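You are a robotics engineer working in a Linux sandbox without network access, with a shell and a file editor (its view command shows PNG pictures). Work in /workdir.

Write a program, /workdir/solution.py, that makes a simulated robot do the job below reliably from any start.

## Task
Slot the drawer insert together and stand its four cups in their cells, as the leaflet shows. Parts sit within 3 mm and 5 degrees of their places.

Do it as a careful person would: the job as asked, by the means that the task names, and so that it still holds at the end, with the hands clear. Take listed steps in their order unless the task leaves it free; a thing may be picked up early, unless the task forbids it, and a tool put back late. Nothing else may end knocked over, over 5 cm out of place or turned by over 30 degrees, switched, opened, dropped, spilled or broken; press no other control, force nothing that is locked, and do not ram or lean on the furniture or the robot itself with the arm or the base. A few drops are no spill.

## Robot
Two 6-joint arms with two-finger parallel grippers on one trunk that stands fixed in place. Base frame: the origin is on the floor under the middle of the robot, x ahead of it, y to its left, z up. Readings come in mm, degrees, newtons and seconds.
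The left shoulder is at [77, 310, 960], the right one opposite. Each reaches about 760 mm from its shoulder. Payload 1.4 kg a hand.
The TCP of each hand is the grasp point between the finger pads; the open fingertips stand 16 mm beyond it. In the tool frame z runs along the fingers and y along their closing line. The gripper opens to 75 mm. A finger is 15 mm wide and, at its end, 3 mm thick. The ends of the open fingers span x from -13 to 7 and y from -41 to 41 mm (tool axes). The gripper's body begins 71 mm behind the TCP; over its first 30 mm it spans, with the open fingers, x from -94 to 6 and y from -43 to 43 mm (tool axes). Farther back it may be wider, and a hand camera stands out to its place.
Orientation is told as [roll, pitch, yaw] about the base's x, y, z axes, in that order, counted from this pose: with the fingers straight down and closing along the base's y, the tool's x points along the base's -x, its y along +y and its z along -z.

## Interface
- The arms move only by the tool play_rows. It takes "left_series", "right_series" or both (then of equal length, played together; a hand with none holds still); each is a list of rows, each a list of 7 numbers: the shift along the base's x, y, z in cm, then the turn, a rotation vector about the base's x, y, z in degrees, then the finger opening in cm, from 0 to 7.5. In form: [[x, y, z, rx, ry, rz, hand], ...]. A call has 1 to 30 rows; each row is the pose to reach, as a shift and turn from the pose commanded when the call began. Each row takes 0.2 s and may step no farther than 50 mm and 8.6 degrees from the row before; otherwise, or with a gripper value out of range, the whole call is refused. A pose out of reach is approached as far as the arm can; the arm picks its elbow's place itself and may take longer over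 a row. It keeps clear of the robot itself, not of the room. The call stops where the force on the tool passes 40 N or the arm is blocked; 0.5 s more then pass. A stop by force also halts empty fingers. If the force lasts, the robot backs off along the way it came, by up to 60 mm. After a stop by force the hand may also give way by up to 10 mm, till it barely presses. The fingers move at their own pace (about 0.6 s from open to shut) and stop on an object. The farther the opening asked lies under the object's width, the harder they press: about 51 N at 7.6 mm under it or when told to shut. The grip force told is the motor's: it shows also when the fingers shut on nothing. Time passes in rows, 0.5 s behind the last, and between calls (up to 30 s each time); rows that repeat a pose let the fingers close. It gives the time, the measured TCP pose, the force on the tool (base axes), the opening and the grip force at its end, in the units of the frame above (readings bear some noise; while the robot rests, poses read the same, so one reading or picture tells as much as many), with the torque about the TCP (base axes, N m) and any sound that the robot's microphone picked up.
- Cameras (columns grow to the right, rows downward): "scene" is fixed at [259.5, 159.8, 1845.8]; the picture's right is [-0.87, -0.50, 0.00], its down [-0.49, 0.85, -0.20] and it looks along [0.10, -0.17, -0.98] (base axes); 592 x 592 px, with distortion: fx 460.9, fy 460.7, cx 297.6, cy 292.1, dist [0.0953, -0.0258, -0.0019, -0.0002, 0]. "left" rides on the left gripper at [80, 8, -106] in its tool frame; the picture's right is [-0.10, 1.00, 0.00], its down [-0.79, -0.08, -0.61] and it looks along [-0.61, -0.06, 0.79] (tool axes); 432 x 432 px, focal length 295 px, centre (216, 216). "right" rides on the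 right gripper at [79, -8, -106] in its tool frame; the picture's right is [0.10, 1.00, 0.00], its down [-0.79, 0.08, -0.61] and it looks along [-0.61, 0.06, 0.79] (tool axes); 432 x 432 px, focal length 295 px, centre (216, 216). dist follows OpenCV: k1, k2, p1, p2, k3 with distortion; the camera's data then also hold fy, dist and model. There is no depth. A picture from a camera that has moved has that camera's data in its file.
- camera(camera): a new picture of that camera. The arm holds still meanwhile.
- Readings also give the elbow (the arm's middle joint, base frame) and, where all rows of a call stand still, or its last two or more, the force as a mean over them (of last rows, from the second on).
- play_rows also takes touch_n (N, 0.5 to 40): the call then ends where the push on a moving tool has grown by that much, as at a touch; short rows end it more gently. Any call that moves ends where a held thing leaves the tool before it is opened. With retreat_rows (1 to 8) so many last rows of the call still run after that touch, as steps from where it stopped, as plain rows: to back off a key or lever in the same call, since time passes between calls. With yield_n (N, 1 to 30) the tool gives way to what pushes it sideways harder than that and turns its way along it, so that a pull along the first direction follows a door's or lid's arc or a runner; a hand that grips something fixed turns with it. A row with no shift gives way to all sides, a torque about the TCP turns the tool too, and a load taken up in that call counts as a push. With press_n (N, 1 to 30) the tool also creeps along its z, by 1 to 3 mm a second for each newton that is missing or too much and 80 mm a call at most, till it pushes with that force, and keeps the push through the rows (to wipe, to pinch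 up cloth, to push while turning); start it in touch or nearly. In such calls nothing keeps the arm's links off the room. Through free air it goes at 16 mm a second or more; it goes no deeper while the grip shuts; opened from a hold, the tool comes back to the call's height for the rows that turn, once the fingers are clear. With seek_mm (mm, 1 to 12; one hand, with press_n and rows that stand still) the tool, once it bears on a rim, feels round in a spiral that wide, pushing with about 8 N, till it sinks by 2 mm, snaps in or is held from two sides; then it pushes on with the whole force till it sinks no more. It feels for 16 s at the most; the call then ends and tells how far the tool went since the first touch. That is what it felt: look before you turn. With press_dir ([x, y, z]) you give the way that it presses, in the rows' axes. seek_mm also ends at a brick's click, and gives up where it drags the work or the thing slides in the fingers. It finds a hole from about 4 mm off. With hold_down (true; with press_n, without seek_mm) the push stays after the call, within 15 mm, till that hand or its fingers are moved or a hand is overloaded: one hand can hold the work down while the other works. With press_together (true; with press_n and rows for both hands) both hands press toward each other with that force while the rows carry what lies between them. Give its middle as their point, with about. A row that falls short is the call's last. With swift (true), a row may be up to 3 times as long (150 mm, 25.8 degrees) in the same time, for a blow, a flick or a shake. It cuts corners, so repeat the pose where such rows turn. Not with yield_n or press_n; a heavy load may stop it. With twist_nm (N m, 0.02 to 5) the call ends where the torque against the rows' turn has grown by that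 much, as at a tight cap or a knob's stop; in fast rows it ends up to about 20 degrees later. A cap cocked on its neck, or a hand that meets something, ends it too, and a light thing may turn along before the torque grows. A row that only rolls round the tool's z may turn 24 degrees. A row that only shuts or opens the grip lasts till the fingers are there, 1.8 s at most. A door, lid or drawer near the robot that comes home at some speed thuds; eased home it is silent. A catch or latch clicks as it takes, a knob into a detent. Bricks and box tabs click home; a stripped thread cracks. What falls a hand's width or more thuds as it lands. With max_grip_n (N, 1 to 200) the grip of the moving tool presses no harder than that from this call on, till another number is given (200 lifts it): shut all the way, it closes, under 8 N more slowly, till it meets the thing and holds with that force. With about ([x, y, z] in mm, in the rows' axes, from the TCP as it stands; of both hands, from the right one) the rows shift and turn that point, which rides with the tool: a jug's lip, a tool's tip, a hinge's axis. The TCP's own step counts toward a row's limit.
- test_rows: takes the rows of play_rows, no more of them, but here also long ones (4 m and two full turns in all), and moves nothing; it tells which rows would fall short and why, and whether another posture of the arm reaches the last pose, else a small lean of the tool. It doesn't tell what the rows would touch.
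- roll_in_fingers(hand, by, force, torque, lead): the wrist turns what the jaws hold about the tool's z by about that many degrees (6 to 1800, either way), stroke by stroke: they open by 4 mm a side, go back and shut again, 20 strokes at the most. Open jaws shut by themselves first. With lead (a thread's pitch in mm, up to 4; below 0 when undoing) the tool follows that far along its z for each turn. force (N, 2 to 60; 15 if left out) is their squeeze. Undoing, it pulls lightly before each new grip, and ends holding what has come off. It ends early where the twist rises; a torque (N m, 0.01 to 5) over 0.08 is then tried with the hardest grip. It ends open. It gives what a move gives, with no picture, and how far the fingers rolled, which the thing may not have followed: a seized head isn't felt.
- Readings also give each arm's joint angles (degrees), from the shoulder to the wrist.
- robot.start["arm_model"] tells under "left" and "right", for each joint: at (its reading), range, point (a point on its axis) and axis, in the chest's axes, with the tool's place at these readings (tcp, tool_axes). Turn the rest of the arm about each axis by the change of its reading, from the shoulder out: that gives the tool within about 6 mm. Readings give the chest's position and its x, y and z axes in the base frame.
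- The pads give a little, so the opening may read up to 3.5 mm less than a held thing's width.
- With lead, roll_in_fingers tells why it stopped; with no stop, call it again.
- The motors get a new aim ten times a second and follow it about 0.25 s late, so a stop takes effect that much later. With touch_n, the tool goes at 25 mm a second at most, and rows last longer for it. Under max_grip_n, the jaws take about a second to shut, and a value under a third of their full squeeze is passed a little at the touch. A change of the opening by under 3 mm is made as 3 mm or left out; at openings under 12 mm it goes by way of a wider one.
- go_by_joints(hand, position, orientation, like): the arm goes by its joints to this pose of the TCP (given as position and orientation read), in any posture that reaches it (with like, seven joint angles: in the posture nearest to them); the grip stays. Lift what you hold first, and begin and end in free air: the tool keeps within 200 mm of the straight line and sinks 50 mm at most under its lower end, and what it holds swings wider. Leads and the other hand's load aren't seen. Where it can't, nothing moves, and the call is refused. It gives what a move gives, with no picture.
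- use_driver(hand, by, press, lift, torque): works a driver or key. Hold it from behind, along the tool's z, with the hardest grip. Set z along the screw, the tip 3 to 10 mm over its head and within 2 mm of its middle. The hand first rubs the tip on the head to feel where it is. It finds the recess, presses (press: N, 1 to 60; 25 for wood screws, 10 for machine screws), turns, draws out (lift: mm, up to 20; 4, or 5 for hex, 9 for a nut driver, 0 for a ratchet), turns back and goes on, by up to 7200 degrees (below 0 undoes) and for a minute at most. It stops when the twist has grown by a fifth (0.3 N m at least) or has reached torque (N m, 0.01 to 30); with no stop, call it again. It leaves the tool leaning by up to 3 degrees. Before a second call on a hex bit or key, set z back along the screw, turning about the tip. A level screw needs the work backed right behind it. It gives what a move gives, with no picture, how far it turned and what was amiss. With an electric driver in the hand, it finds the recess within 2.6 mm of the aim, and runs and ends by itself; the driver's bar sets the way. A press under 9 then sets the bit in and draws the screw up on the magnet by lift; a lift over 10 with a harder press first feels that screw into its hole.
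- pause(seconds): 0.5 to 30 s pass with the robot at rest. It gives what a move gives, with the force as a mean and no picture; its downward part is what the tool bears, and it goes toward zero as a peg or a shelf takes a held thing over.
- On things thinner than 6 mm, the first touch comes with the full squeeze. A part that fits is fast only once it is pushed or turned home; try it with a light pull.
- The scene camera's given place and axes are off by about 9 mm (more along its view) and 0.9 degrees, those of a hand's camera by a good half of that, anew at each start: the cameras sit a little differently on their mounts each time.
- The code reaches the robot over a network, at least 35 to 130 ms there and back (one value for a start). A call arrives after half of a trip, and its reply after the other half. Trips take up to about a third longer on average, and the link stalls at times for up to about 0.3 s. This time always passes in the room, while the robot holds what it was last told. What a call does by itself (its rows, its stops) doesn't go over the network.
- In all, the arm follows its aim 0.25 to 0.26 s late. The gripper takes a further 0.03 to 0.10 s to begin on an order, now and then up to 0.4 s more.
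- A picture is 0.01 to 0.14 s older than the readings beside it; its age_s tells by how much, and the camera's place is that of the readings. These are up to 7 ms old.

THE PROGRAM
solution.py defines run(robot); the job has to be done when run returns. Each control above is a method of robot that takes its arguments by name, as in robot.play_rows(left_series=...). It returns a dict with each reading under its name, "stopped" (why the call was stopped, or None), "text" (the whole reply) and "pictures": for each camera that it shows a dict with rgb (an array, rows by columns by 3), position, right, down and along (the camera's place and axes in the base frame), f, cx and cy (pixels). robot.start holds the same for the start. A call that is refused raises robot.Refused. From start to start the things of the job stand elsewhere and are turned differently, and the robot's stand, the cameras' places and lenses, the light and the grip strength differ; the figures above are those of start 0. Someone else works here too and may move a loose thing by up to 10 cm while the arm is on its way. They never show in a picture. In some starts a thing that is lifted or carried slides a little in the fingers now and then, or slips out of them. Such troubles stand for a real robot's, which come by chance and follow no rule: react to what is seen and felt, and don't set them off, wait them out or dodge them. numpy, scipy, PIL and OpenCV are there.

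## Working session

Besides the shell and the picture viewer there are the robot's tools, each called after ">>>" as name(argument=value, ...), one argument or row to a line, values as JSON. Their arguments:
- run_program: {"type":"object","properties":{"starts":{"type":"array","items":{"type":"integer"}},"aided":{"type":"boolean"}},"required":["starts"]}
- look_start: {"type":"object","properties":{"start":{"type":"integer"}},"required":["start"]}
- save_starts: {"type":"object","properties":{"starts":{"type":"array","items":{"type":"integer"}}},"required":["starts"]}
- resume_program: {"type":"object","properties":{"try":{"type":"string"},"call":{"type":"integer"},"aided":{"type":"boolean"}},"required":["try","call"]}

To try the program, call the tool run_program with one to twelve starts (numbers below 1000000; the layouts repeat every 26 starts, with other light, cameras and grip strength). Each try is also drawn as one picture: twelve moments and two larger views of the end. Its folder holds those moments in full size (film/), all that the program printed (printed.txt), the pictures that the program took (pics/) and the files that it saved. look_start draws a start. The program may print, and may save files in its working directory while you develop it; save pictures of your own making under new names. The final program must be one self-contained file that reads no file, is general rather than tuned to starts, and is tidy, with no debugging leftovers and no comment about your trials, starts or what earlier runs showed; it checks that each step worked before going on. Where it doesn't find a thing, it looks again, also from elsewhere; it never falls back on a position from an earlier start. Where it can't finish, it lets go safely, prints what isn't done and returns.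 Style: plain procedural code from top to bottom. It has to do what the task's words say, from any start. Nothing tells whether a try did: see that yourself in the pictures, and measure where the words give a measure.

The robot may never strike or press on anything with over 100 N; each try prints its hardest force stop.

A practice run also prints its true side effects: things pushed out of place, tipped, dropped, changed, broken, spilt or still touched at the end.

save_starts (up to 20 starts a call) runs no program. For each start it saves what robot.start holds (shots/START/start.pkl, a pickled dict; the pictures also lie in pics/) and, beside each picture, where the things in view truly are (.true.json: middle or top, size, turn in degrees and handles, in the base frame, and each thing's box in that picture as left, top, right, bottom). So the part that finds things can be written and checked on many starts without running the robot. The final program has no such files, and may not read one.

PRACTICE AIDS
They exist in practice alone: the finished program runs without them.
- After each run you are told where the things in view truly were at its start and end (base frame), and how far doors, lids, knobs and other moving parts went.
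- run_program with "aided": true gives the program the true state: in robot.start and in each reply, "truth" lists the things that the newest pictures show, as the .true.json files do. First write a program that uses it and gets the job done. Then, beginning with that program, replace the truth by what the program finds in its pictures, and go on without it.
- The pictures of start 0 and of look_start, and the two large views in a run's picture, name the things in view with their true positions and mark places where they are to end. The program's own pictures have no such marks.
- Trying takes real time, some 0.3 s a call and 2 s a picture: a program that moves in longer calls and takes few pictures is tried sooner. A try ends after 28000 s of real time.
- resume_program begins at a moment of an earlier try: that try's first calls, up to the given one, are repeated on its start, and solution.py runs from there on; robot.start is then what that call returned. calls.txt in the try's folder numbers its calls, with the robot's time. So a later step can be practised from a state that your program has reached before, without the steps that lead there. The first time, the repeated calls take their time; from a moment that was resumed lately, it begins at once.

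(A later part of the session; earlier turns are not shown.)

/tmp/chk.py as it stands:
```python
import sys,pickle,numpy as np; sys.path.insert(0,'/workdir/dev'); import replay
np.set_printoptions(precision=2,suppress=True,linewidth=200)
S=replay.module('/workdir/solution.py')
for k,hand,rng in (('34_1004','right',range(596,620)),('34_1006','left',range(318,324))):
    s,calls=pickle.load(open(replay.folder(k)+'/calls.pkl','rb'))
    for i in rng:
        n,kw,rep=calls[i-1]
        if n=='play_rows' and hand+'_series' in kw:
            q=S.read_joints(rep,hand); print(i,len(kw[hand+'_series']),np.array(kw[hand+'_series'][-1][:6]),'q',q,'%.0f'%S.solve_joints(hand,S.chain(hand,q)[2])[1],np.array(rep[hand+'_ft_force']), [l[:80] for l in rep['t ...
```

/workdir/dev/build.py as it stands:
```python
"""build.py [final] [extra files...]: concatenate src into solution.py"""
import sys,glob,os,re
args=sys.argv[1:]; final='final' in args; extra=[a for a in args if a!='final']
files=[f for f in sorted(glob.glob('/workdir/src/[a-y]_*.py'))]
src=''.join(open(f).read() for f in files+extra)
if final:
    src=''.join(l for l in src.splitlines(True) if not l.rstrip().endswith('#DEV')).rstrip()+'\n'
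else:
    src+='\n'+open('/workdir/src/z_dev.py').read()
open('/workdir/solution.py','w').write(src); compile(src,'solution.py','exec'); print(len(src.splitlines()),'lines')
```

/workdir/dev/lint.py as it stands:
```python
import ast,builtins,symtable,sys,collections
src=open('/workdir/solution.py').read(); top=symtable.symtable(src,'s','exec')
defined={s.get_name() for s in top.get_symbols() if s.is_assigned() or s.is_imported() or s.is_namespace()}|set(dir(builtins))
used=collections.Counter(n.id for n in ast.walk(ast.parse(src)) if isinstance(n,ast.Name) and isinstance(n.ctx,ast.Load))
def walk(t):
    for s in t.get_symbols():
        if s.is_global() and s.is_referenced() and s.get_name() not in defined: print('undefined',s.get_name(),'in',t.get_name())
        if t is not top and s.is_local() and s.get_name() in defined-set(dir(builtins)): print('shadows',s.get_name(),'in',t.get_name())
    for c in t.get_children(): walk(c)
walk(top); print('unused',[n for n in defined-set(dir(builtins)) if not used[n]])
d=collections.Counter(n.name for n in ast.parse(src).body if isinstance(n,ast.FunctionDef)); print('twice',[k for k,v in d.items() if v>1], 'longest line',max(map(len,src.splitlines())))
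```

```bash
cd /workdir && python3 dev/build.py final && python3 dev/lint.py; cp solution.py dev/final_c.py; rm -rf dev/src_c; cp -r src dev/src_c; md5sum solution.py; diff solution.py dev/final_b.py; grep -nE "DEV|truth|note\(|open\(|pickle" solution.py | head; python3 -c "
for s in range(350,376): print(s, s%26, end='; ')"
```

```text
1841 lines
unused ['run']
twice [] longest line 124
bfc610fb9b5a70693d70e3b7323ade7c  solution.py
900d899
< STAND_EDGE = np.array([160, 830])   # x and z of the upper front edge of the robot's own stand
906d904
<     """Whether the arm takes that pose short of its full stretch, with its camera clear of the stand."""
908,910c906
<     lens = carry(chain(hand, q)[2], [80, 8 * SIDE[hand], -106])
<     clear = norm(np.maximum(lens[::2] - STAND_EDGE, 0)) > 60
<     return clear and reach < stretch and (q > JOINT_LOW).all() and (q < JOINT_HIGH).all()
---
>     return reach < stretch and (q > JOINT_LOW).all() and (q < JOINT_HIGH).all()
350 12; 351 13; 352 14; 353 15; 354 16; 355 17; 356 18; 357 19; 358 20; 359 21; 360 22; 361 23; 362 24; 363 25; 364 0; 365 1; 366 2; 367 3; 368 4; 369 5; 370 6; 371 7; 372 8; 373 9; 374 10; 375 11; 
```

>>> run_program(
  starts=[363,364,365,366,367,368,369,370,371,372,373,375],
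)

```text
start 363: the program ran to its end; ended at 1040 s after 643 calls; force stops 0; side effects: none; picture: runs/043_start363/film.png
truly, at the start (base frame, mm): insert frame middle [552.0, 7.0, 768.0], turned 94.0 degrees; short divider middle [525.0, 279.0, 765.0], turned 0.0 degrees; short divider middle [525.0, 211.0, 765.0], turned 0.0 degrees; long divider middle [525.0, 313.0, 765.0], turned 0.0 degrees; long divider middle [525.0, 245.0, 765.0], turned 0.0 degrees; long divider middle [525.0, 177.0, 765.0], turned 0.0 degrees; walnut rest bar middle [525.0, -160.0, 757.0], turned 0.0 degrees; teal insert cup middle [497.0, -250.0, 773.0], turned -179.0 degrees; white insert cup middle [396.0, -213.0, 773.0], turned -101.0 degrees; white insert cup middle [691.0, -205.0, 773.0], turned 103.0 degrees; teal insert cup middle [649.0, -336.0, 773.0], turned -113.0 degrees; brown mailer left front ear middle [397.0, -478.0, 741.0], turned to -0.0 degrees (shut 90.0, open 0.0); brown mailer front wall middle [396.0, -600.0, 741.0], turned to 0.0 degrees (shut 90.0, open 0.0); brown mailer left outer wall middle [490.0, -469.0, 741.0], turned to 0.0 degrees (shut 90.0, open 0.0); brown mailer left wall top middle [490.0, -433.0, 741.0], turned to 0.0 degrees (shut 90.0, open 0.0); brown mailer left inner wall middle [490.0, -398.0, 741.0], turned to 0.0 degrees (shut 90.0, open 0.0)
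truly, at the end (base frame, mm): insert frame middle [527.0, 6.0, 768.0], turned 90.0 degrees; short divider middle [512.0, 6.0, 771.0], turned -90.0 degrees; short divider middle [449.0, 5.0, 771.0], turned -90.0 degrees; long divider middle [527.0, -54.0, 771.0], turned -180.0 degrees; long divider middle [527.0, 6.0, 771.0], turned -180.0 degrees; long divider middle [526.0, 67.0, 771.0], turned -180.0 degrees; walnut rest bar middle [596.0, 7.0, 789.0], turned 91.0 degrees; teal insert cup middle [480.0, 97.0, 779.0], turned -89.0 degrees; white insert cup middle [481.0, -23.0, 779.0], turned -89.0 degrees; white insert cup middle [417.0, 36.0, 779.0], turned -180.0 degrees; teal insert cup middle [419.0, -84.0, 779.0], turned 0.0 degrees; brown mailer left front ear middle [397.0, -478.0, 741.0], turned to -0.0 degrees (shut 90.0, open 0.0); brown mailer front wall middle [396.0, -600.0, 741.0], turned to 0.0 degrees (shut 90.0, open 0.0); brown mailer left wall top middle [490.0, -433.0, 741.0], turned to 0.0 degrees (shut 90.0, open 0.0); brown mailer left outer wall middle [490.0, -469.0, 741.0], turned to 0.0 degrees (shut 90.0, open 0.0); brown mailer left inner wall middle [490.0, -398.0, 741.0], turned to 0.0 degrees (shut 90.0, open 0.0)
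truly, parts that move: brown mailer left front ear turns from 90 (shut) to 0 (open) degrees: -0 at the start, -0 to -0 on the way, -0 at the end; brown mailer front wall turns from 90 (shut) to 0 (open) degrees: 0 at the start, 0 to 0 on the way, 0 at the end; brown mailer left outer wall turns from 90 (shut) to 0 (open) degrees: 0 at the start, 0 to 0 on the way, 0 at the end; brown mailer left wall top turns from 90 (shut) to 0 (open) degrees: 0 at the start, 0 to 0 on the way, 0 at the end; brown mailer left inner wall turns from 90 (shut) to 0 (open) degrees: 0 at the start, 0 to 0 on the way, 0 at the end; brown mailer left back ear turns from 90 (shut) to 0 (open) degrees: 0 at the start, 0 to 0 on the way, 0 at the end; brown mailer left lid wing turns from 90 (shut) to 0 (open) degrees: 0 at the start, 0 to 0 on the way, 0 at the end
All dividers, the bar and the cups are in their places.

start 364: the program ran to its end; ended at 916 s after 560 calls; force stops 0; side effects: none; picture: runs/043_start364/film.png
truly, at the start (base frame, mm): insert frame middle [520.0, 0.0, 768.0], turned -91.0 degrees; short divider middle [525.0, 279.0, 765.0], turned 0.0 degrees; short divider middle [525.0, 211.0, 765.0], turned 0.0 degrees; long divider middle [525.0, 313.0, 765.0], turned 0.0 degrees; long divider middle [525.0, 245.0, 765.0], turned 0.0 degrees; long divider middle [525.0, 177.0, 765.0], turned 0.0 degrees; walnut rest bar middle [525.0, -160.0, 757.0], turned 0.0 degrees; teal insert cup middle [720.0, -299.0, 773.0], turned -161.0 degrees; white insert cup middle [365.0, -224.0, 773.0], turned 28.0 degrees; white insert cup middle [454.0, -305.0, 773.0], turned -87.0 degrees; teal insert cup middle [371.0, -310.0, 773.0], turned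 -159.0 degrees; brown mailer left front ear middle [397.0, -478.0, 741.0], turned to -0.0 degrees (shut 90.0, open 0.0); brown mailer front wall middle [396.0, -600.0, 741.0], turned to 0.0 degrees (shut 90.0, open 0.0); brown mailer left outer wall middle [490.0, -469.0, 741.0], turned to 0.0 degrees (shut 90.0, open 0.0); brown mailer left wall top middle [490.0, -433.0, 741.0], turned to 0.0 degrees (shut 90.0, open 0.0); brown mailer left inner wall middle [490.0, -398.0, 741.0], turned to 0.0 degrees (shut 90.0, open 0.0)
truly, at the end (base frame, mm): insert frame middle [499.0, 8.0, 768.0], turned -91.0 degrees; short divider middle [514.0, 8.0, 771.0], turned -91.0 degrees; short divider middle [577.0, 7.0, 771.0], turned -91.0 degrees; long divider middle [500.0, 69.0, 771.0], turned -1.0 degrees; long divider middle [499.0, 8.0, 771.0], turned -1.0 degrees; long divider middle [498.0, -52.0, 771.0], turned -1.0 degrees; walnut rest bar middle [430.0, 9.0, 789.0], turned 89.0 degrees; teal insert cup middle [543.0, -83.0, 779.0], turned 179.0 degrees; white insert cup middle [607.0, -24.0, 779.0], turned -1.0 degrees; white insert cup middle [545.0, 37.0, 779.0], turned -91.0 degrees; teal insert cup middle [611.0, 97.0, 779.0], turned -91.0 degrees; brown mailer left front ear middle [397.0, -478.0, 741.0], turned to -0.0 degrees (shut 90.0, open 0.0); brown mailer front wall middle [396.0, -600.0, 741.0], turned to 0.0 degrees (shut 90.0, open 0.0); brown mailer left wall top middle [490.0, -433.0, 741.0], turned to 0.0 degrees (shut 90.0, open 0.0); brown mailer left outer wall middle [490.0, -469.0, 741.0], turned to 0.0 degrees (shut 90.0, open 0.0); brown mailer left inner wall middle [490.0, -398.0, 741.0], turned to 0.0 degrees (shut 90.0, open 0.0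)
truly, parts that move: brown mailer left front ear turns from 90 (shut) to 0 (open) degrees: -0 at the start, -0 to -0 on the way, -0 at the end; brown mailer front wall turns from 90 (shut) to 0 (open) degrees: 0 at the start, 0 to 0 on the way, 0 at the end; brown mailer left outer wall turns from 90 (shut) to 0 (open) degrees: 0 at the start, 0 to 0 on the way, 0 at the end; brown mailer left wall top turns from 90 (shut) to 0 (open) degrees: 0 at the start, 0 to 0 on the way, 0 at the end; brown mailer left inner wall turns from 90 (shut) to 0 (open) degrees: 0 at the start, 0 to 0 on the way, 0 at the end; brown mailer left back ear turns from 90 (shut) to 0 (open) degrees: 0 at the start, 0 to 0 on the way, 0 at the end; brown mailer left lid wing turns from 90 (shut) to 0 (open) degrees: 0 at the start, 0 to 0 on the way, 0 at the end
All dividers, the bar and the cups are in their places.

start 365: the program ran to its end; ended at 954 s after 579 calls; force stops 0; side effects: none; picture: runs/043_start365/film.png
truly, at the start (base frame, mm): insert frame middle [545.0, 61.0, 768.0], turned -91.0 degrees; short divider middle [525.0, 329.0, 765.0], turned 0.0 degrees; short divider middle [525.0, 261.0, 765.0], turned 0.0 degrees; long divider middle [525.0, 363.0, 765.0], turned 0.0 degrees; long divider middle [525.0, 295.0, 765.0], turned 0.0 degrees; long divider middle [525.0, 227.0, 765.0], turned 0.0 degrees; walnut rest bar middle [525.0, -110.0, 757.0], turned 0.0 degrees; teal insert cup middle [376.0, -276.0, 773.0], turned 129.0 degrees; white insert cup middle [424.0, -176.0, 773.0], turned -85.0 degrees; white insert cup middle [582.0, -165.0, 773.0], turned -134.0 degrees; teal insert cup middle [537.0, -255.0, 773.0], turned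 2.0 degrees; brown mailer left front ear middle [397.0, -428.0, 741.0], turned to -0.0 degrees (shut 90.0, open 0.0); brown mailer front wall middle [396.0, -550.0, 741.0], turned to 0.0 degrees (shut 90.0, open 0.0); brown mailer left outer wall middle [490.0, -419.0, 741.0], turned to 0.0 degrees (shut 90.0, open 0.0); brown mailer left wall top middle [490.0, -383.0, 741.0], turned to 0.0 degrees (shut 90.0, open 0.0); brown mailer middle [490.0, -550.0, 741.0], turned -90.0 degrees
truly, at the end (base frame, mm): insert frame middle [521.0, 57.0, 768.0], turned -91.0 degrees; short divider middle [536.0, 57.0, 771.0], turned -91.0 degrees; short divider middle [599.0, 56.0, 771.0], turned -91.0 degrees; long divider middle [522.0, 118.0, 771.0], turned -1.0 degrees; long divider middle [521.0, 57.0, 771.0], turned -1.0 degrees; long divider middle [520.0, -3.0, 771.0], turned -1.0 degrees; walnut rest bar middle [451.0, 59.0, 789.0], turned 89.0 degrees; teal insert cup middle [633.0, 146.0, 779.0], turned 179.0 degrees; white insert cup middle [630.0, 25.0, 779.0], turned -1.0 degrees; white insert cup middle [568.0, 87.0, 779.0], turned 179.0 degrees; teal insert cup middle [565.0, -34.0, 779.0], turned -1.0 degrees; brown mailer left front ear middle [397.0, -428.0, 741.0], turned to -0.0 degrees (shut 90.0, open 0.0); brown mailer front wall middle [396.0, -550.0, 741.0], turned to 0.0 degrees (shut 90.0, open 0.0); brown mailer left outer wall middle [490.0, -419.0, 741.0], turned to 0.0 degrees (shut 90.0, open 0.0); brown mailer left wall top middle [490.0, -383.0, 741.0], turned to 0.0 degrees (shut 90.0, open 0.0); brown mailer left inner wall middle [490.0, -348.0, 741.0], turned to 0.0 degrees (shut 90.0, open 0.0)
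truly, parts that move: brown mailer left front ear turns from 90 (shut) to 0 (open) degrees: -0 at the start, -0 to -0 on the way, -0 at the end; brown mailer front wall turns from 90 (shut) to 0 (open) degrees: 0 at the start, 0 to 0 on the way, 0 at the end; brown mailer left outer wall turns from 90 (shut) to 0 (open) degrees: 0 at the start, 0 to 0 on the way, 0 at the end; brown mailer left wall top turns from 90 (shut) to 0 (open) degrees: 0 at the start, 0 to 0 on the way, 0 at the end; brown mailer left inner wall turns from 90 (shut) to 0 (open) degrees: 0 at the start, 0 to 0 on the way, 0 at the end; brown mailer left back ear turns from 90 (shut) to 0 (open) degrees: 0 at the start, 0 to 0 on the way, 0 at the end; brown mailer left lid wing turns from 90 (shut) to 0 (open) degrees: 0 at the start, 0 to 0 on the way, 0 at the end
All dividers, the bar and the cups are in their places.

start 366: the program ran to its end; ended at 917 s after 550 calls; force stops 0; side effects: none; picture: runs/043_start366/film.png
truly, at the start (base frame, mm): insert frame middle [504.0, -95.0, 768.0], turned -84.0 degrees; short divider middle [525.0, 179.0, 765.0], turned 0.0 degrees; short divider middle [525.0, 111.0, 765.0], turned 0.0 degrees; long divider middle [525.0, 213.0, 765.0], turned 0.0 degrees; long divider middle [525.0, 145.0, 765.0], turned 0.0 degrees; long divider middle [525.0, 77.0, 765.0], turned 0.0 degrees; walnut rest bar middle [525.0, -260.0, 757.0], turned 0.0 degrees; teal insert cup middle [439.0, -406.0, 773.0], turned -86.0 degrees; white insert cup middle [571.0, -322.0, 773.0], turned -95.0 degrees; white insert cup middle [659.0, -335.0, 773.0], turned -55.0 degrees; teal insert cup middle [672.0, -419.0, 773.0], turned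 165.0 degrees; brown mailer left inner wall middle [490.0, -498.0, 741.0], turned to 0.0 degrees (shut 90.0, open 0.0); brown mailer left wall top middle [490.0, -533.0, 741.0], turned to 0.0 degrees (shut 90.0, open 0.0); brown mailer left front ear middle [397.0, -578.0, 741.0], turned to -0.0 degrees (shut 90.0, open 0.0); brown mailer left outer wall middle [490.0, -569.0, 741.0], turned to 0.0 degrees (shut 90.0, open 0.0)
truly, at the end (base frame, mm): insert frame middle [481.0, -95.0, 768.0], turned -91.0 degrees; short divider middle [496.0, -95.0, 771.0], turned -91.0 degrees; short divider middle [559.0, -96.0, 771.0], turned -91.0 degrees; long divider middle [482.0, -35.0, 771.0], turned -1.0 degrees; long divider middle [481.0, -95.0, 771.0], turned -1.0 degrees; long divider middle [480.0, -156.0, 771.0], turned -1.0 degrees; walnut rest bar middle [411.0, -95.0, 789.0], turned 89.0 degrees; teal insert cup middle [591.0, -7.0, 779.0], turned -91.0 degrees; white insert cup middle [590.0, -126.0, 779.0], turned -90.0 degrees; white insert cup middle [527.0, -67.0, 779.0], turned -91.0 degrees; teal insert cup middle [526.0, -188.0, 779.0], turned 179.0 degrees; brown mailer left front ear middle [397.0, -578.0, 741.0], turned to -0.0 degrees (shut 90.0, open 0.0); brown mailer left inner wall middle [490.0, -498.0, 741.0], turned to 0.0 degrees (shut 90.0, open 0.0); brown mailer left wall top middle [490.0, -533.0, 741.0], turned to 0.0 degrees (shut 90.0, open 0.0); brown mailer left outer wall middle [490.0, -569.0, 741.0], turned to 0.0 degrees (shut 90.0, open 0.0); brown mailer front wall middle [396.0, -700.0, 741.0], turned to 0.0 degrees (shut 90.0, open 0.0)
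truly, parts that move: brown mailer left inner wall turns from 90 (shut) to 0 (open) degrees: 0 at the start, 0 to 0 on the way, 0 at the end; brown mailer left wall top turns from 90 (shut) to 0 (open) degrees: 0 at the start, 0 to 0 on the way, 0 at the end; brown mailer left front ear turns from 90 (shut) to 0 (open) degrees: -0 at the start, -0 to -0 on the way, -0 at the end; brown mailer left outer wall turns from 90 (shut) to 0 (open) degrees: 0 at the start, 0 to 0 on the way, 0 at the end; brown mailer left back ear turns from 90 (shut) to 0 (open) degrees: 0 at the start, 0 to 0 on the way, 0 at the end; brown mailer front wall turns from 90 (shut) to 0 (open) degrees: 0 at the start, 0 to 0 on the way, 0 at the end; brown mailer left lid wing turns from 90 (shut) to 0 (open) degrees: 0 at the start, 0 to 0 on the way, 0 at the end
All dividers, the bar and the cups are in their places.

start 367: the program ran to its end; ended at 876 s after 575 calls; force stops 0; side effects: none; picture: runs/043_start367/film.png
truly, at the start (base frame, mm): insert frame middle [499.0, -97.0, 768.0], turned -93.0 degrees; short divider middle [525.0, 179.0, 765.0], turned 0.0 degrees; short divider middle [525.0, 111.0, 765.0], turned 0.0 degrees; long divider middle [525.0, 213.0, 765.0], turned 0.0 degrees; long divider middle [525.0, 145.0, 765.0], turned 0.0 degrees; long divider middle [525.0, 77.0, 765.0], turned 0.0 degrees; walnut rest bar middle [525.0, -260.0, 757.0], turned 0.0 degrees; teal insert cup middle [689.0, -347.0, 773.0], turned 77.0 degrees; white insert cup middle [354.0, -297.0, 773.0], turned -14.0 degrees; white insert cup middle [517.0, -360.0, 773.0], turned -175.0 degrees; teal insert cup middle [410.0, -392.0, 773.0], turned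 84.0 degrees; brown mailer left inner wall middle [490.0, -498.0, 741.0], turned to 0.0 degrees (shut 90.0, open 0.0); brown mailer left wall top middle [490.0, -533.0, 741.0], turned to 0.0 degrees (shut 90.0, open 0.0); brown mailer left front ear middle [397.0, -578.0, 741.0], turned to -0.0 degrees (shut 90.0, open 0.0); brown mailer left outer wall middle [490.0, -569.0, 741.0], turned to 0.0 degrees (shut 90.0, open 0.0)
truly, at the end (base frame, mm): insert frame middle [474.0, -93.0, 768.0], turned -91.0 degrees; short divider middle [489.0, -93.0, 771.0], turned -91.0 degrees; short divider middle [552.0, -95.0, 771.0], turned -91.0 degrees; long divider middle [475.0, -33.0, 771.0], turned -1.0 degrees; long divider middle [474.0, -94.0, 771.0], turned -1.0 degrees; long divider middle [473.0, -154.0, 771.0], turned -1.0 degrees; walnut rest bar middle [404.0, -92.0, 789.0], turned 89.0 degrees; teal insert cup middle [518.0, -185.0, 779.0], turned 89.0 degrees; white insert cup middle [582.0, -126.0, 779.0], turned -1.0 degrees; white insert cup middle [520.0, -64.0, 779.0], turned 179.0 degrees; teal insert cup middle [584.0, -5.0, 779.0], turned 89.0 degrees; brown mailer left front ear middle [397.0, -578.0, 741.0], turned to -0.0 degrees (shut 90.0, open 0.0); brown mailer left inner wall middle [490.0, -498.0, 741.0], turned to 0.0 degrees (shut 90.0, open 0.0); brown mailer left wall top middle [490.0, -533.0, 741.0], turned to 0.0 degrees (shut 90.0, open 0.0); brown mailer left outer wall middle [490.0, -569.0, 741.0], turned to 0.0 degrees (shut 90.0, open 0.0); brown mailer front wall middle [396.0, -700.0, 741.0], turned to 0.0 degrees (shut 90.0, open 0.0)
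truly, parts that move: brown mailer left inner wall turns from 90 (shut) to 0 (open) degrees: 0 at the start, 0 to 0 on the way, 0 at the end; brown mailer left wall top turns from 90 (shut) to 0 (open) degrees: 0 at the start, 0 to 0 on the way, 0 at the end; brown mailer left front ear turns from 90 (shut) to 0 (open) degrees: -0 at the start, -0 to -0 on the way, -0 at the end; brown mailer left outer wall turns from 90 (shut) to 0 (open) degrees: 0 at the start, 0 to 0 on the way, 0 at the end; brown mailer left back ear turns from 90 (shut) to 0 (open) degrees: 0 at the start, 0 to 0 on the way, 0 at the end; brown mailer front wall turns from 90 (shut) to 0 (open) degrees: 0 at the start, 0 to 0 on the way, 0 at the end; brown mailer left lid wing turns from 90 (shut) to 0 (open) degrees: 0 at the start, 0 to 0 on the way, 0 at the end
All dividers, the bar and the cups are in their places.

start 368: the program ran to its end; ended at 1049 s after 668 calls; force stops 0; side effects: none; picture: runs/043_start368/film.png
truly, at the start (base frame, mm): insert frame middle [495.0, -7.0, 768.0], turned -91.0 degrees; short divider middle [525.0, 279.0, 765.0], turned 0.0 degrees; short divider middle [525.0, 211.0, 765.0], turned 0.0 degrees; long divider middle [525.0, 313.0, 765.0], turned 0.0 degrees; long divider middle [525.0, 245.0, 765.0], turned 0.0 degrees; long divider middle [525.0, 177.0, 765.0], turned 0.0 degrees; walnut rest bar middle [525.0, -160.0, 757.0], turned 0.0 degrees; teal insert cup middle [592.0, -213.0, 773.0], turned -4.0 degrees; white insert cup middle [416.0, -228.0, 773.0], turned -72.0 degrees; white insert cup middle [388.0, -334.0, 773.0], turned -162.0 degrees; teal insert cup middle [644.0, -296.0, 773.0], turned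 139.0 degrees; brown mailer left front ear middle [397.0, -478.0, 741.0], turned to -0.0 degrees (shut 90.0, open 0.0); brown mailer front wall middle [396.0, -600.0, 741.0], turned to 0.0 degrees (shut 90.0, open 0.0); brown mailer left outer wall middle [490.0, -469.0, 741.0], turned to 0.0 degrees (shut 90.0, open 0.0); brown mailer left wall top middle [490.0, -433.0, 741.0], turned to 0.0 degrees (shut 90.0, open 0.0); brown mailer left inner wall middle [490.0, -398.0, 741.0], turned to 0.0 degrees (shut 90.0, open 0.0)
truly, at the end (base frame, mm): insert frame middle [472.0, 8.0, 768.0], turned -90.0 degrees; short divider middle [487.0, 8.0, 771.0], turned -90.0 degrees; short divider middle [550.0, 7.0, 771.0], turned -91.0 degrees; long divider middle [473.0, 69.0, 771.0], turned 0.0 degrees; long divider middle [472.0, 8.0, 771.0], turned 0.0 degrees; long divider middle [471.0, -52.0, 771.0], turned -1.0 degrees; walnut rest bar middle [402.0, 9.0, 789.0], turned 89.0 degrees; teal insert cup middle [582.0, 99.0, 779.0], turned 90.0 degrees; white insert cup middle [519.0, 38.0, 779.0], turned -91.0 degrees; white insert cup middle [581.0, -24.0, 779.0], turned 180.0 degrees; teal insert cup middle [517.0, -83.0, 779.0], turned 179.0 degrees; brown mailer left front ear middle [397.0, -478.0, 741.0], turned to -0.0 degrees (shut 90.0, open 0.0); brown mailer front wall middle [396.0, -600.0, 741.0], turned to 0.0 degrees (shut 90.0, open 0.0); brown mailer left wall top middle [490.0, -433.0, 741.0], turned to 0.0 degrees (shut 90.0, open 0.0); brown mailer left outer wall middle [490.0, -469.0, 741.0], turned to 0.0 degrees (shut 90.0, open 0.0); brown mailer left inner wall middle [490.0, -398.0, 741.0], turned to 0.0 degrees (shut 90.0, open 0.0)
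truly, parts that move: brown mailer left front ear turns from 90 (shut) to 0 (open) degrees: -0 at the start, -0 to -0 on the way, -0 at the end; brown mailer front wall turns from 90 (shut) to 0 (open) degrees: 0 at the start, 0 to 0 on the way, 0 at the end; brown mailer left outer wall turns from 90 (shut) to 0 (open) degrees: 0 at the start, 0 to 0 on the way, 0 at the end; brown mailer left wall top turns from 90 (shut) to 0 (open) degrees: 0 at the start, 0 to 0 on the way, 0 at the end; brown mailer left inner wall turns from 90 (shut) to 0 (open) degrees: 0 at the start, 0 to 0 on the way, 0 at the end; brown mailer left back ear turns from 90 (shut) to 0 (open) degrees: 0 at the start, 0 to 0 on the way, 0 at the end; brown mailer left lid wing turns from 90 (shut) to 0 (open) degrees: 0 at the start, 0 to 0 on the way, 0 at the end; brown mailer lid turns from 90 (shut) to 0 (open) degrees: -0 at the start, -0 to -0 on the way, -0 at the end
All dividers, the bar and the cups are in their places.

start 369: the program ran to its end; ended at 978 s after 583 calls; force stops 0; side effects: none; picture: runs/043_start369/film.png
truly, at the start (base frame, mm): insert frame middle [508.0, 65.0, 768.0], turned -87.0 degrees; short divider middle [525.0, 329.0, 765.0], turned 0.0 degrees; short divider middle [525.0, 261.0, 765.0], turned 0.0 degrees; long divider middle [525.0, 363.0, 765.0], turned 0.0 degrees; long divider middle [525.0, 295.0, 765.0], turned 0.0 degrees; long divider middle [525.0, 227.0, 765.0], turned 0.0 degrees; walnut rest bar middle [525.0, -110.0, 757.0], turned 0.0 degrees; teal insert cup middle [588.0, -196.0, 773.0], turned 20.0 degrees; white insert cup middle [504.0, -230.0, 773.0], turned 84.0 degrees; white insert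 cup middle [703.0, -178.0, 773.0], turned 2.0 degrees; teal insert cup middle [383.0, -212.0, 773.0], turned 145.0 degrees; brown mailer left inner wall middle [490.0, -348.0, 741.0], turned to 0.0 degrees (shut 90.0, open 0.0); brown mailer left front ear middle [397.0, -428.0, 741.0], turned to -0.0 degrees (shut 90.0, open 0.0); brown mailer left wall top middle [490.0, -383.0, 741.0], turned to 0.0 degrees (shut 90.0, open 0.0); brown mailer left outer wall middle [490.0, -419.0, 741.0], turned to 0.0 degrees (shut 90.0, open 0.0)
truly, at the end (base frame, mm): insert frame middle [487.0, 58.0, 768.0], turned -90.0 degrees; short divider middle [501.0, 58.0, 771.0], turned -90.0 degrees; short divider middle [565.0, 58.0, 771.0], turned -90.0 degrees; long divider middle [486.0, 118.0, 771.0], turned 0.0 degrees; long divider middle [486.0, 57.0, 771.0], turned 0.0 degrees; long divider middle [486.0, -3.0, 771.0], turned 0.0 degrees; walnut rest bar middle [416.0, 58.0, 789.0], turned 90.0 degrees; teal insert cup middle [534.0, -33.0, 779.0], turned 0.0 degrees; white insert cup middle [596.0, 27.0, 779.0], turned 90.0 degrees; white insert cup middle [532.0, 88.0, 779.0], turned 0.0 degrees; teal insert cup middle [595.0, 147.0, 779.0], turned 180.0 degrees; brown mailer left front ear middle [397.0, -428.0, 741.0], turned to -0.0 degrees (shut 90.0, open 0.0); brown mailer front wall middle [396.0, -550.0, 741.0], turned to 0.0 degrees (shut 90.0, open 0.0); brown mailer left outer wall middle [490.0, -419.0, 741.0], turned to 0.0 degrees (shut 90.0, open 0.0); brown mailer left wall top middle [490.0, -383.0, 741.0], turned to 0.0 degrees (shut 90.0, open 0.0); brown mailer left inner wall middle [490.0, -348.0, 741.0], turned to 0.0 degrees (shut 90.0, open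 0.0)
truly, parts that move: brown mailer left inner wall turns from 90 (shut) to 0 (open) degrees: 0 at the start, 0 to 0 on the way, 0 at the end; brown mailer left front ear turns from 90 (shut) to 0 (open) degrees: -0 at the start, -0 to -0 on the way, -0 at the end; brown mailer left wall top turns from 90 (shut) to 0 (open) degrees: 0 at the start, 0 to 0 on the way, 0 at the end; brown mailer left outer wall turns from 90 (shut) to 0 (open) degrees: 0 at the start, 0 to 0 on the way, 0 at the end; brown mailer left back ear turns from 90 (shut) to 0 (open) degrees: 0 at the start, 0 to 0 on the way, 0 at the end; brown mailer front wall turns from 90 (shut) to 0 (open) degrees: 0 at the start, 0 to 0 on the way, 0 at the end; brown mailer back wall turns from 90 (shut) to 0 (open) degrees: -0 at the start, -0 to -0 on the way, -0 at the end; brown mailer left lid wing turns from 90 (shut) to 0 (open) degrees: 0 at the start, 0 to 0 on the way, 0 at the end
All dividers, the bar and the cups are in their places.

start 370: the program ran to its end; ended at 1127 s after 691 calls; force stops 0; side effects: none; picture: runs/043_start370/film.png
truly, at the start (base frame, mm): insert frame middle [487.0, 22.0, 768.0], turned -91.0 degrees; short divider middle [525.0, 279.0, 765.0], turned 0.0 degrees; short divider middle [525.0, 211.0, 765.0], turned 0.0 degrees; long divider middle [525.0, 313.0, 765.0], turned 0.0 degrees; long divider middle [525.0, 245.0, 765.0], turned 0.0 degrees; long divider middle [525.0, 177.0, 765.0], turned 0.0 degrees; walnut rest bar middle [525.0, -160.0, 757.0], turned 0.0 degrees; teal insert cup middle [618.0, -288.0, 773.0], turned -14.0 degrees; white insert cup middle [385.0, -282.0, 773.0], turned 46.0 degrees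; white insert cup middle [725.0, -274.0, 773.0], turned 121.0 degrees; teal insert cup middle [491.0, -262.0, 773.0], turned -96.0 degrees; brown mailer left front ear middle [397.0, -478.0, 741.0], turned to -0.0 degrees (shut 90.0, open 0.0); brown mailer front wall middle [396.0, -600.0, 741.0], turned to 0.0 degrees (shut 90.0, open 0.0); brown mailer left outer wall middle [490.0, -469.0, 741.0], turned to 0.0 degrees (shut 90.0, open 0.0); brown mailer left wall top middle [490.0, -433.0, 741.0], turned to 0.0 degrees (shut 90.0, open 0.0); brown mailer left inner wall middle [490.0, -398.0, 741.0], turned to 0.0 degrees (shut 90.0, open 0.0)
truly, at the end (base frame, mm): insert frame middle [463.0, 11.0, 768.0], turned -90.0 degrees; short divider middle [479.0, 11.0, 771.0], turned -90.0 degrees; short divider middle [542.0, 11.0, 771.0], turned -90.0 degrees; long divider middle [464.0, 72.0, 771.0], turned 0.0 degrees; long divider middle [464.0, 11.0, 771.0], turned 0.0 degrees; long divider middle [463.0, -49.0, 771.0], turned 0.0 degrees; walnut rest bar middle [394.0, 11.0, 789.0], turned 90.0 degrees; teal insert cup middle [510.0, -80.0, 779.0], turned -1.0 degrees; white insert cup middle [574.0, -19.0, 779.0], turned 0.0 degrees; white insert cup middle [509.0, 42.0, 779.0], turned 90.0 degrees; teal insert cup middle [573.0, 101.0, 779.0], turned 0.0 degrees; brown mailer left front ear middle [397.0, -478.0, 741.0], turned to -0.0 degrees (shut 90.0, open 0.0); brown mailer front wall middle [396.0, -600.0, 741.0], turned to 0.0 degrees (shut 90.0, open 0.0); brown mailer left wall top middle [490.0, -433.0, 741.0], turned to 0.0 degrees (shut 90.0, open 0.0); brown mailer left outer wall middle [490.0, -469.0, 741.0], turned to 0.0 degrees (shut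 90.0, open 0.0); brown mailer left inner wall middle [490.0, -398.0, 741.0], turned to 0.0 degrees (shut 90.0, open 0.0)
truly, parts that move: brown mailer left front ear turns from 90 (shut) to 0 (open) degrees: -0 at the start, -0 to -0 on the way, -0 at the end; brown mailer front wall turns from 90 (shut) to 0 (open) degrees: 0 at the start, 0 to 0 on the way, 0 at the end; brown mailer left outer wall turns from 90 (shut) to 0 (open) degrees: 0 at the start, 0 to 0 on the way, 0 at the end; brown mailer left wall top turns from 90 (shut) to 0 (open) degrees: 0 at the start, 0 to 0 on the way, 0 at the end; brown mailer left inner wall turns from 90 (shut) to 0 (open) degrees: 0 at the start, 0 to 0 on the way, 0 at the end; brown mailer left back ear turns from 90 (shut) to 0 (open) degrees: 0 at the start, 0 to 0 on the way, 0 at the end; brown mailer left lid wing turns from 90 (shut) to 0 (open) degrees: 0 at the start, 0 to 0 on the way, 0 at the end
All dividers, the bar and the cups are in their places.

start 371: the program ran to its end; ended at 1026 s after 597 calls; force stops 0; side effects: none; picture: runs/043_start371/film.png
truly, at the start (base frame, mm): insert frame middle [537.0, 116.0, 768.0], turned -87.0 degrees; short divider middle [525.0, 379.0, 765.0], turned 0.0 degrees; short divider middle [525.0, 311.0, 765.0], turned 0.0 degrees; long divider middle [525.0, 413.0, 765.0], turned 0.0 degrees; long divider middle [525.0, 345.0, 765.0], turned 0.0 degrees; long divider middle [525.0, 277.0, 765.0], turned 0.0 degrees; walnut rest bar middle [525.0, -60.0, 757.0], turned 0.0 degrees; teal insert cup middle [607.0, -146.0, 773.0], turned 89.0 degrees; white insert cup middle [436.0, -113.0, 773.0], turned -169.0 degrees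; white insert cup middle [774.0, -145.0, 773.0], turned -102.0 degrees; teal insert cup middle [370.0, -259.0, 773.0], turned 176.0 degrees; brown mailer left front ear middle [397.0, -378.0, 741.0], turned to -0.0 degrees (shut 90.0, open 0.0); brown mailer front wall middle [396.0, -500.0, 741.0], turned to 0.0 degrees (shut 90.0, open 0.0); brown mailer left outer wall middle [490.0, -369.0, 741.0], turned to 0.0 degrees (shut 90.0, open 0.0); brown mailer middle [490.0, -500.0, 741.0], turned -90.0 degrees; brown mailer right front ear middle [397.0, -623.0, 741.0], turned to -0.0 degrees (shut 90.0, open 0.0)
truly, at the end (base frame, mm): insert frame middle [516.0, 109.0, 768.0], turned -90.0 degrees; short divider middle [530.0, 109.0, 771.0], turned -90.0 degrees; short divider middle [593.0, 108.0, 771.0], turned -90.0 degrees; long divider middle [515.0, 169.0, 771.0], turned 0.0 degrees; long divider middle [515.0, 109.0, 771.0], turned 0.0 degrees; long divider middle [515.0, 48.0, 771.0], turned 0.0 degrees; walnut rest bar middle [445.0, 109.0, 789.0], turned 90.0 degrees; teal insert cup middle [561.0, 18.0, 779.0], turned 90.0 degrees; white insert cup middle [624.0, 77.0, 779.0], turned -90.0 degrees; white insert cup middle [560.0, 137.0, 779.0], turned -91.0 degrees; teal insert cup middle [625.0, 199.0, 779.0], turned -90.0 degrees; brown mailer front wall middle [396.0, -500.0, 741.0], turned to 0.0 degrees (shut 90.0, open 0.0); brown mailer left front ear middle [397.0, -378.0, 741.0], turned to -0.0 degrees (shut 90.0, open 0.0); brown mailer right front ear middle [397.0, -623.0, 741.0], turned to -0.0 degrees (shut 90.0, open 0.0); brown mailer middle [490.0, -500.0, 741.0], turned -90.0 degrees; brown mailer left outer wall middle [490.0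, -369.0, 741.0], turned to 0.0 degrees (shut 90.0, open 0.0)
truly, parts that move: brown mailer left front ear turns from 90 (shut) to 0 (open) degrees: -0 at the start, -0 to -0 on the way, -0 at the end; brown mailer front wall turns from 90 (shut) to 0 (open) degrees: 0 at the start, 0 to 0 on the way, 0 at the end; brown mailer left outer wall turns from 90 (shut) to 0 (open) degrees: 0 at the start, 0 to 0 on the way, 0 at the end; brown mailer right front ear turns from 90 (shut) to 0 (open) degrees: -0 at the start, -0 to -0 on the way, -0 at the end; brown mailer left inner wall turns from 90 (shut) to 0 (open) degrees: 0 at the start, 0 to 0 on the way, 0 at the end; brown mailer left wall top turns from 90 (shut) to 0 (open) degrees: 0 at the start, 0 to 0 on the way, 0 at the end; brown mailer left back ear turns from 90 (shut) to 0 (open) degrees: 0 at the start, 0 to 0 on the way, 0 at the end; brown mailer left lid wing turns from 90 (shut) to 0 (open) degrees: 0 at the start, 0 to 0 on the way, 0 at the end
All dividers, the bar and the cups are in their places.

start 372: the program ran to its end; ended at 899 s after 563 calls; force stops 0; side effects: none; picture: runs/043_start372/film.png
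truly, at the start (base frame, mm): insert frame middle [510.0, 4.0, 768.0], turned -89.0 degrees; short divider middle [525.0, 279.0, 765.0], turned 0.0 degrees; short divider middle [525.0, 211.0, 765.0], turned 0.0 degrees; long divider middle [525.0, 313.0, 765.0], turned 0.0 degrees; long divider middle [525.0, 245.0, 765.0], turned 0.0 degrees; long divider middle [525.0, 177.0, 765.0], turned 0.0 degrees; walnut rest bar middle [525.0, -160.0, 757.0], turned 0.0 degrees; teal insert cup middle [782.0, -263.0, 773.0], turned 73.0 degrees; white insert cup middle [388.0, -226.0, 773.0], turned 58.0 degrees; white insert cup middle [614.0, -325.0, 773.0], turned 93.0 degrees; teal insert cup middle [507.0, -224.0, 773.0], turned -108.0 degrees; brown mailer left front ear middle [397.0, -478.0, 741.0], turned to -0.0 degrees (shut 90.0, open 0.0); brown mailer front wall middle [396.0, -600.0, 741.0], turned to 0.0 degrees (shut 90.0, open 0.0); brown mailer left outer wall middle [490.0, -469.0, 741.0], turned to 0.0 degrees (shut 90.0, open 0.0); brown mailer left wall top middle [490.0, -433.0, 741.0], turned to 0.0 degrees (shut 90.0, open 0.0); brown mailer left inner wall middle [490.0, -398.0, 741.0], turned to 0.0 degrees (shut 90.0, open 0.0)
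truly, at the end (base frame, mm): insert frame middle [486.0, 7.0, 768.0], turned -90.0 degrees; short divider middle [501.0, 7.0, 771.0], turned -90.0 degrees; short divider middle [564.0, 6.0, 771.0], turned -90.0 degrees; long divider middle [486.0, 67.0, 771.0], turned 0.0 degrees; long divider middle [486.0, 7.0, 771.0], turned 0.0 degrees; long divider middle [485.0, -54.0, 771.0], turned 0.0 degrees; walnut rest bar middle [416.0, 7.0, 789.0], turned 90.0 degrees; teal insert cup middle [531.0, -84.0, 779.0], turned 89.0 degrees; white insert cup middle [596.0, -23.0, 779.0], turned 90.0 degrees; white insert cup middle [533.0, 36.0, 779.0], turned 90.0 degrees; teal insert cup middle [596.0, 96.0, 779.0], turned -91.0 degrees; brown mailer left front ear middle [397.0, -478.0, 741.0], turned to -0.0 degrees (shut 90.0, open 0.0); brown mailer front wall middle [396.0, -600.0, 741.0], turned to 0.0 degrees (shut 90.0, open 0.0); brown mailer left wall top middle [490.0, -433.0, 741.0], turned to 0.0 degrees (shut 90.0, open 0.0); brown mailer left outer wall middle [490.0, -469.0, 741.0], turned to 0.0 degrees (shut 90.0, open 0.0); brown mailer left inner wall middle [490.0, -398.0, 741.0], turned to 0.0 degrees (shut 90.0, open 0.0)
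truly, parts that move: brown mailer left front ear turns from 90 (shut) to 0 (open) degrees: -0 at the start, -0 to -0 on the way, -0 at the end; brown mailer front wall turns from 90 (shut) to 0 (open) degrees: 0 at the start, 0 to 0 on the way, 0 at the end; brown mailer left outer wall turns from 90 (shut) to 0 (open) degrees: 0 at the start, 0 to 0 on the way, 0 at the end; brown mailer left wall top turns from 90 (shut) to 0 (open) degrees: 0 at the start, 0 to 0 on the way, 0 at the end; brown mailer left inner wall turns from 90 (shut) to 0 (open) degrees: 0 at the start, 0 to 0 on the way, 0 at the end; brown mailer left back ear turns from 90 (shut) to 0 (open) degrees: 0 at the start, 0 to 0 on the way, 0 at the end; brown mailer left lid wing turns from 90 (shut) to 0 (open) degrees: 0 at the start, 0 to 0 on the way, 0 at the end; brown mailer tuck flap turns from 90 (shut) to 0 (open) degrees: -0 at the start, -0 to -0 on the way, -0 at the end
All dividers, the bar and the cups are in their places.

start 373: the program ran to its end; ended at 885 s after 561 calls; force stops 0; side effects: none; picture: runs/043_start373/film.png
truly, at the start (base frame, mm): insert frame middle [496.0, -30.0, 768.0], turned -90.0 degrees; short divider middle [525.0, 229.0, 765.0], turned 0.0 degrees; short divider middle [525.0, 161.0, 765.0], turned 0.0 degrees; long divider middle [525.0, 263.0, 765.0], turned 0.0 degrees; long divider middle [525.0, 195.0, 765.0], turned 0.0 degrees; long divider middle [525.0, 127.0, 765.0], turned 0.0 degrees; walnut rest bar middle [525.0, -210.0, 757.0], turned 0.0 degrees; teal insert cup middle [602.0, -332.0, 773.0], turned -158.0 degrees; white insert cup middle [486.0, -362.0, 773.0], turned -164.0 degrees; white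 insert cup middle [377.0, -403.0, 773.0], turned 124.0 degrees; teal insert cup middle [471.0, -266.0, 773.0], turned -49.0 degrees; brown mailer left front ear middle [397.0, -528.0, 741.0], turned to -0.0 degrees (shut 90.0, open 0.0); brown mailer front wall middle [396.0, -650.0, 741.0], turned to 0.0 degrees (shut 90.0, open 0.0); brown mailer left wall top middle [490.0, -483.0, 741.0], turned to 0.0 degrees (shut 90.0, open 0.0); brown mailer left outer wall middle [490.0, -519.0, 741.0], turned to 0.0 degrees (shut 90.0, open 0.0); brown mailer left inner wall middle [490.0, -448.0, 741.0], turned to 0.0 degrees (shut 90.0, open 0.0)
truly, at the end (base frame, mm): insert frame middle [473.0, -41.0, 768.0], turned -90.0 degrees; short divider middle [487.0, -42.0, 771.0], turned -90.0 degrees; short divider middle [550.0, -42.0, 771.0], turned -90.0 degrees; long divider middle [473.0, 19.0, 771.0], turned 0.0 degrees; long divider middle [472.0, -41.0, 771.0], turned 0.0 degrees; long divider middle [472.0, -102.0, 771.0], turned 0.0 degrees; walnut rest bar middle [402.0, -41.0, 789.0], turned 90.0 degrees; teal insert cup middle [518.0, -132.0, 779.0], turned -180.0 degrees; white insert cup middle [519.0, -11.0, 779.0], turned -180.0 degrees; white insert cup middle [582.0, -71.0, 779.0], turned -180.0 degrees; teal insert cup middle [582.0, 50.0, 779.0], turned -90.0 degrees; brown mailer left front ear middle [397.0, -528.0, 741.0], turned to -0.0 degrees (shut 90.0, open 0.0); brown mailer left inner wall middle [490.0, -448.0, 741.0], turned to 0.0 degrees (shut 90.0, open 0.0); brown mailer left wall top middle [490.0, -483.0, 741.0], turned to 0.0 degrees (shut 90.0, open 0.0); brown mailer left outer wall middle [490.0, -519.0, 741.0], turned to 0.0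 degrees (shut 90.0, open 0.0); brown mailer front wall middle [396.0, -650.0, 741.0], turned to 0.0 degrees (shut 90.0, open 0.0)
truly, parts that move: brown mailer left front ear turns from 90 (shut) to 0 (open) degrees: -0 at the start, -0 to -0 on the way, -0 at the end; brown mailer front wall turns from 90 (shut) to 0 (open) degrees: 0 at the start, 0 to 0 on the way, 0 at the end; brown mailer left wall top turns from 90 (shut) to 0 (open) degrees: 0 at the start, 0 to 0 on the way, 0 at the end; brown mailer left outer wall turns from 90 (shut) to 0 (open) degrees: 0 at the start, 0 to 0 on the way, 0 at the end; brown mailer left inner wall turns from 90 (shut) to 0 (open) degrees: 0 at the start, 0 to 0 on the way, 0 at the end; brown mailer left back ear turns from 90 (shut) to 0 (open) degrees: 0 at the start, 0 to 0 on the way, 0 at the end; brown mailer left lid wing turns from 90 (shut) to 0 (open) degrees: 0 at the start, 0 to 0 on the way, 0 at the end
All dividers, the bar and the cups are in their places.

start 375: the program ran to its end; ended at 1076 s after 649 calls; force stops 0; side effects: none; picture: runs/043_start375/film.png
truly, at the start (base frame, mm): insert frame middle [539.0, -50.0, 768.0], turned 87.0 degrees; short divider middle [525.0, 229.0, 765.0], turned 0.0 degrees; short divider middle [525.0, 161.0, 765.0], turned 0.0 degrees; long divider middle [525.0, 263.0, 765.0], turned 0.0 degrees; long divider middle [525.0, 195.0, 765.0], turned 0.0 degrees; long divider middle [525.0, 127.0, 765.0], turned 0.0 degrees; walnut rest bar middle [525.0, -210.0, 757.0], turned 0.0 degrees; teal insert cup middle [385.0, -343.0, 773.0], turned -105.0 degrees; white insert cup middle [362.0, -242.0, 773.0], turned -4.0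 degrees; white insert cup middle [766.0, -288.0, 773.0], turned 163.0 degrees; teal insert cup middle [582.0, -298.0, 773.0], turned -94.0 degrees; brown mailer left front ear middle [397.0, -528.0, 741.0], turned to -0.0 degrees (shut 90.0, open 0.0); brown mailer front wall middle [396.0, -650.0, 741.0], turned to 0.0 degrees (shut 90.0, open 0.0); brown mailer left wall top middle [490.0, -483.0, 741.0], turned to 0.0 degrees (shut 90.0, open 0.0); brown mailer left outer wall middle [490.0, -519.0, 741.0], turned to 0.0 degrees (shut 90.0, open 0.0); brown mailer left inner wall middle [490.0, -448.0, 741.0], turned to 0.0 degrees (shut 90.0, open 0.0)
truly, at the end (base frame, mm): insert frame middle [518.0, -42.0, 768.0], turned 90.0 degrees; short divider middle [503.0, -42.0, 771.0], turned -90.0 degrees; short divider middle [440.0, -42.0, 771.0], turned -90.0 degrees; long divider middle [517.0, -102.0, 771.0], turned 180.0 degrees; long divider middle [517.0, -42.0, 771.0], turned 180.0 degrees; long divider middle [518.0, 19.0, 771.0], turned 180.0 degrees; walnut rest bar middle [588.0, -42.0, 789.0], turned 89.0 degrees; teal insert cup middle [473.0, 49.0, 779.0], turned 0.0 degrees; white insert cup middle [471.0, -72.0, 779.0], turned 0.0 degrees; white insert cup middle [409.0, -10.0, 779.0], turned -91.0 degrees; teal insert cup middle [409.0, -132.0, 779.0], turned -91.0 degrees; brown mailer left front ear middle [397.0, -528.0, 741.0], turned to -0.0 degrees (shut 90.0, open 0.0); brown mailer left inner wall middle [490.0, -448.0, 741.0], turned to 0.0 degrees (shut 90.0, open 0.0); brown mailer left wall top middle [490.0, -483.0, 741.0], turned to 0.0 degrees (shut 90.0, open 0.0); brown mailer left outer wall middle [490.0, -519.0, 741.0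], turned to 0.0 degrees (shut 90.0, open 0.0); brown mailer front wall middle [396.0, -650.0, 741.0], turned to 0.0 degrees (shut 90.0, open 0.0)
truly, parts that move: brown mailer left front ear turns from 90 (shut) to 0 (open) degrees: -0 at the start, -0 to -0 on the way, -0 at the end; brown mailer front wall turns from 90 (shut) to 0 (open) degrees: 0 at the start, 0 to 0 on the way, 0 at the end; brown mailer left wall top turns from 90 (shut) to 0 (open) degrees: 0 at the start, 0 to 0 on the way, 0 at the end; brown mailer left outer wall turns from 90 (shut) to 0 (open) degrees: 0 at the start, 0 to 0 on the way, 0 at the end; brown mailer left inner wall turns from 90 (shut) to 0 (open) degrees: 0 at the start, 0 to 0 on the way, 0 at the end; brown mailer left back ear turns from 90 (shut) to 0 (open) degrees: 0 at the start, 0 to 0 on the way, 0 at the end; brown mailer left lid wing turns from 90 (shut) to 0 (open) degrees: 0 at the start, 0 to 0 on the way, 0 at the end
All dividers, the bar and the cups are in their places.
```

```bash
cd /workdir && cat dev/chk.py && python3 dev/chk.py <<'E'
363 527 6 90 512 6 449 5 527 -54 527 6 526 67 596 7 480 97 481 -23 417 36 419 -84
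364 499 8 -91 514 8 577 7 500 69 499 8 498 -52 430 9 543 -83 607 -24 545 37 611 97
365 521 57 -91 536 57 599 56 522 118 521 57 520 -3 451 59 633 146 630 25 568 87 565 -34
366 481 -95 -91 496 -95 559 -96 482 -35 481 -95 480 -156 411 -95 591 -7 590 -126 527 -67 526 -188
367 474 -93 -91 489 -93 552 -95 475 -33 474 -94 473 -154 404 -92 518 -185 582 -126 520 -64 584 -5
368 472 8 -90 487 8 550 7 473 69 472 8 471 -52 402 9 582 99 519 38 581 -24 517 -83
369 487 58 -90 501 58 565 58 486 118 486 57 486 -3 416 58 534 -33 596 27 532 88 595 147
370 463 11 -90 479 11 542 11 464 72 464 11 463 -49 394 11 510 -80 574 -19 509 42 573 101
371 516 109 -90 530 109 593 108 515 169 515 109 515 48 445 109 561 18 624 77 560 137 625 199
372 486 7 -90 501 7 564 6 486 67 486 7 485 -54 416 7 531 -84 596 -23 533 36 596 96
373 473 -41 -90 487 -42 550 -42 473 19 472 -41 472 -102 402 -41 518 -132 519 -11 582 -71 582 50
375 518 -42 90 503 -42 440 -42 517 -102 517 -42 518 19 588 -42 473 49 471 -72 409 -10 409 -132
E
for d in runs/043_start*; do echo $d pauses $(grep -c pause $d/calls.txt) $(md5sum < $d/solution.py | cut -c1-8) "$(cat $d/printed.txt | tr '\n' ' ')"; done
```

```text
"""true end positions as told by run_program: frame x,y,yaw | shorts | longs | bar | teal,white,white,teal"""
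import sys,numpy as np
from scipy.optimize import least_squares
def check(line):
    s,*v=map(float,line.split()); yaw=v[2]; P=np.array(v[:2]+v[3:]).reshape(-1,2)
    best=None
    nominal=np.array([(0,0),(15,0),(78,0),(0,60.5),(0,0),(0,-60.5),(-70,0)])
    cells={'t':np.array([(109.5,90.75),(46.5,-90.75)]),'w':np.array([(109.5,-30.25),(46.5,30.25)])}
    def local(p): a=np.radians(p[2]); return (P-p[:2])@np.array([[np.cos(a),-np.sin(a)],[np.sin(a),np.cos(a)]])
    def res(p):
        L=local(p)[:7]; return np.r_[np.concatenate([l-nominal[np.linalg.norm(nominal-l,axis=1).argmin()] for l in L]),p[2]-(yaw+90)]
    p=least_squares(res,[*P[0],yaw+90]).x; L=local(p)
    b=np.linalg.norm(res(p)[:-1].reshape(-1,2),axis=1).max()
    c=[np.linalg.norm(cells[k]-l,axis=1).min() for k,l in zip('twwt',L[7:])]
    used={(k,np.linalg.norm(cells[k]-l,axis=1).argmin()) for k,l in zip('twwt',L[7:])}
    print(int(s),'boards max %.1f'%b,'cups',np.round(c,1),'cells',len(used))
for l in sys.stdin:
    if l.strip(): check(l)
363 boards max 0.7 cups [0.9 1.6 0.7 1.9] cells 4
364 boards max 0.9 cups [1.3 1.2 1.3 1. ] cells 4
365 boards max 0.4 cups [0.8 0.1 0.3 0.8] cells 4
366 boards max 0.6 cups [1.3 0.8 1.7 1.5] cells 4
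367 boards max 0.6 cups [0.8 1.  1.  1.2] cells 4
368 boards max 0.4 cups [1.6 0.2 0.6 0.4] cells 4
369 boards max 0.8 cups [1.2 0.5 0.8 1.7] cells 4
370 boards max 0.7 cups [0.3 1.  1.5 0.8] cells 4
371 boards max 0.9 cups [0.4 1.2 2.5 0.1] cells 4
372 boards max 0.5 cups [0.9 1.4 0.8 0.8] cells 4
373 boards max 0.8 cups [0.5 0.5 1.4 1.4] cells 4
375 boards max 0.7 cups [1.5 0.1 1.5 1.1] cells 4
runs/043_start363 pauses 1 bfc610fb All dividers, the bar and the cups are in their places. 
runs/043_start364 pauses 0 bfc610fb All dividers, the bar and the cups are in their places. 
runs/043_start365 pauses 0 bfc610fb All dividers, the bar and the cups are in their places. 
runs/043_start366 pauses 0 bfc610fb All dividers, the bar and the cups are in their places. 
runs/043_start367 pauses 0 bfc610fb All dividers, the bar and the cups are in their places. 
runs/043_start368 pauses 0 bfc610fb All dividers, the bar and the cups are in their places. 
runs/043_start369 pauses 0 bfc610fb All dividers, the bar and the cups are in their places. 
runs/043_start370 pauses 1 bfc610fb All dividers, the bar and the cups are in their places. 
runs/043_start371 pauses 0 bfc610fb All dividers, the bar and the cups are in their places. 
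runs/043_start372 pauses 0 bfc610fb All dividers, the bar and the cups are in their places. 
runs/043_start373 pauses 0 bfc610fb All dividers, the bar and the cups are in their places. 
runs/043_start375 pauses 0 bfc610fb All dividers, the bar and the cups are in their places. 
```

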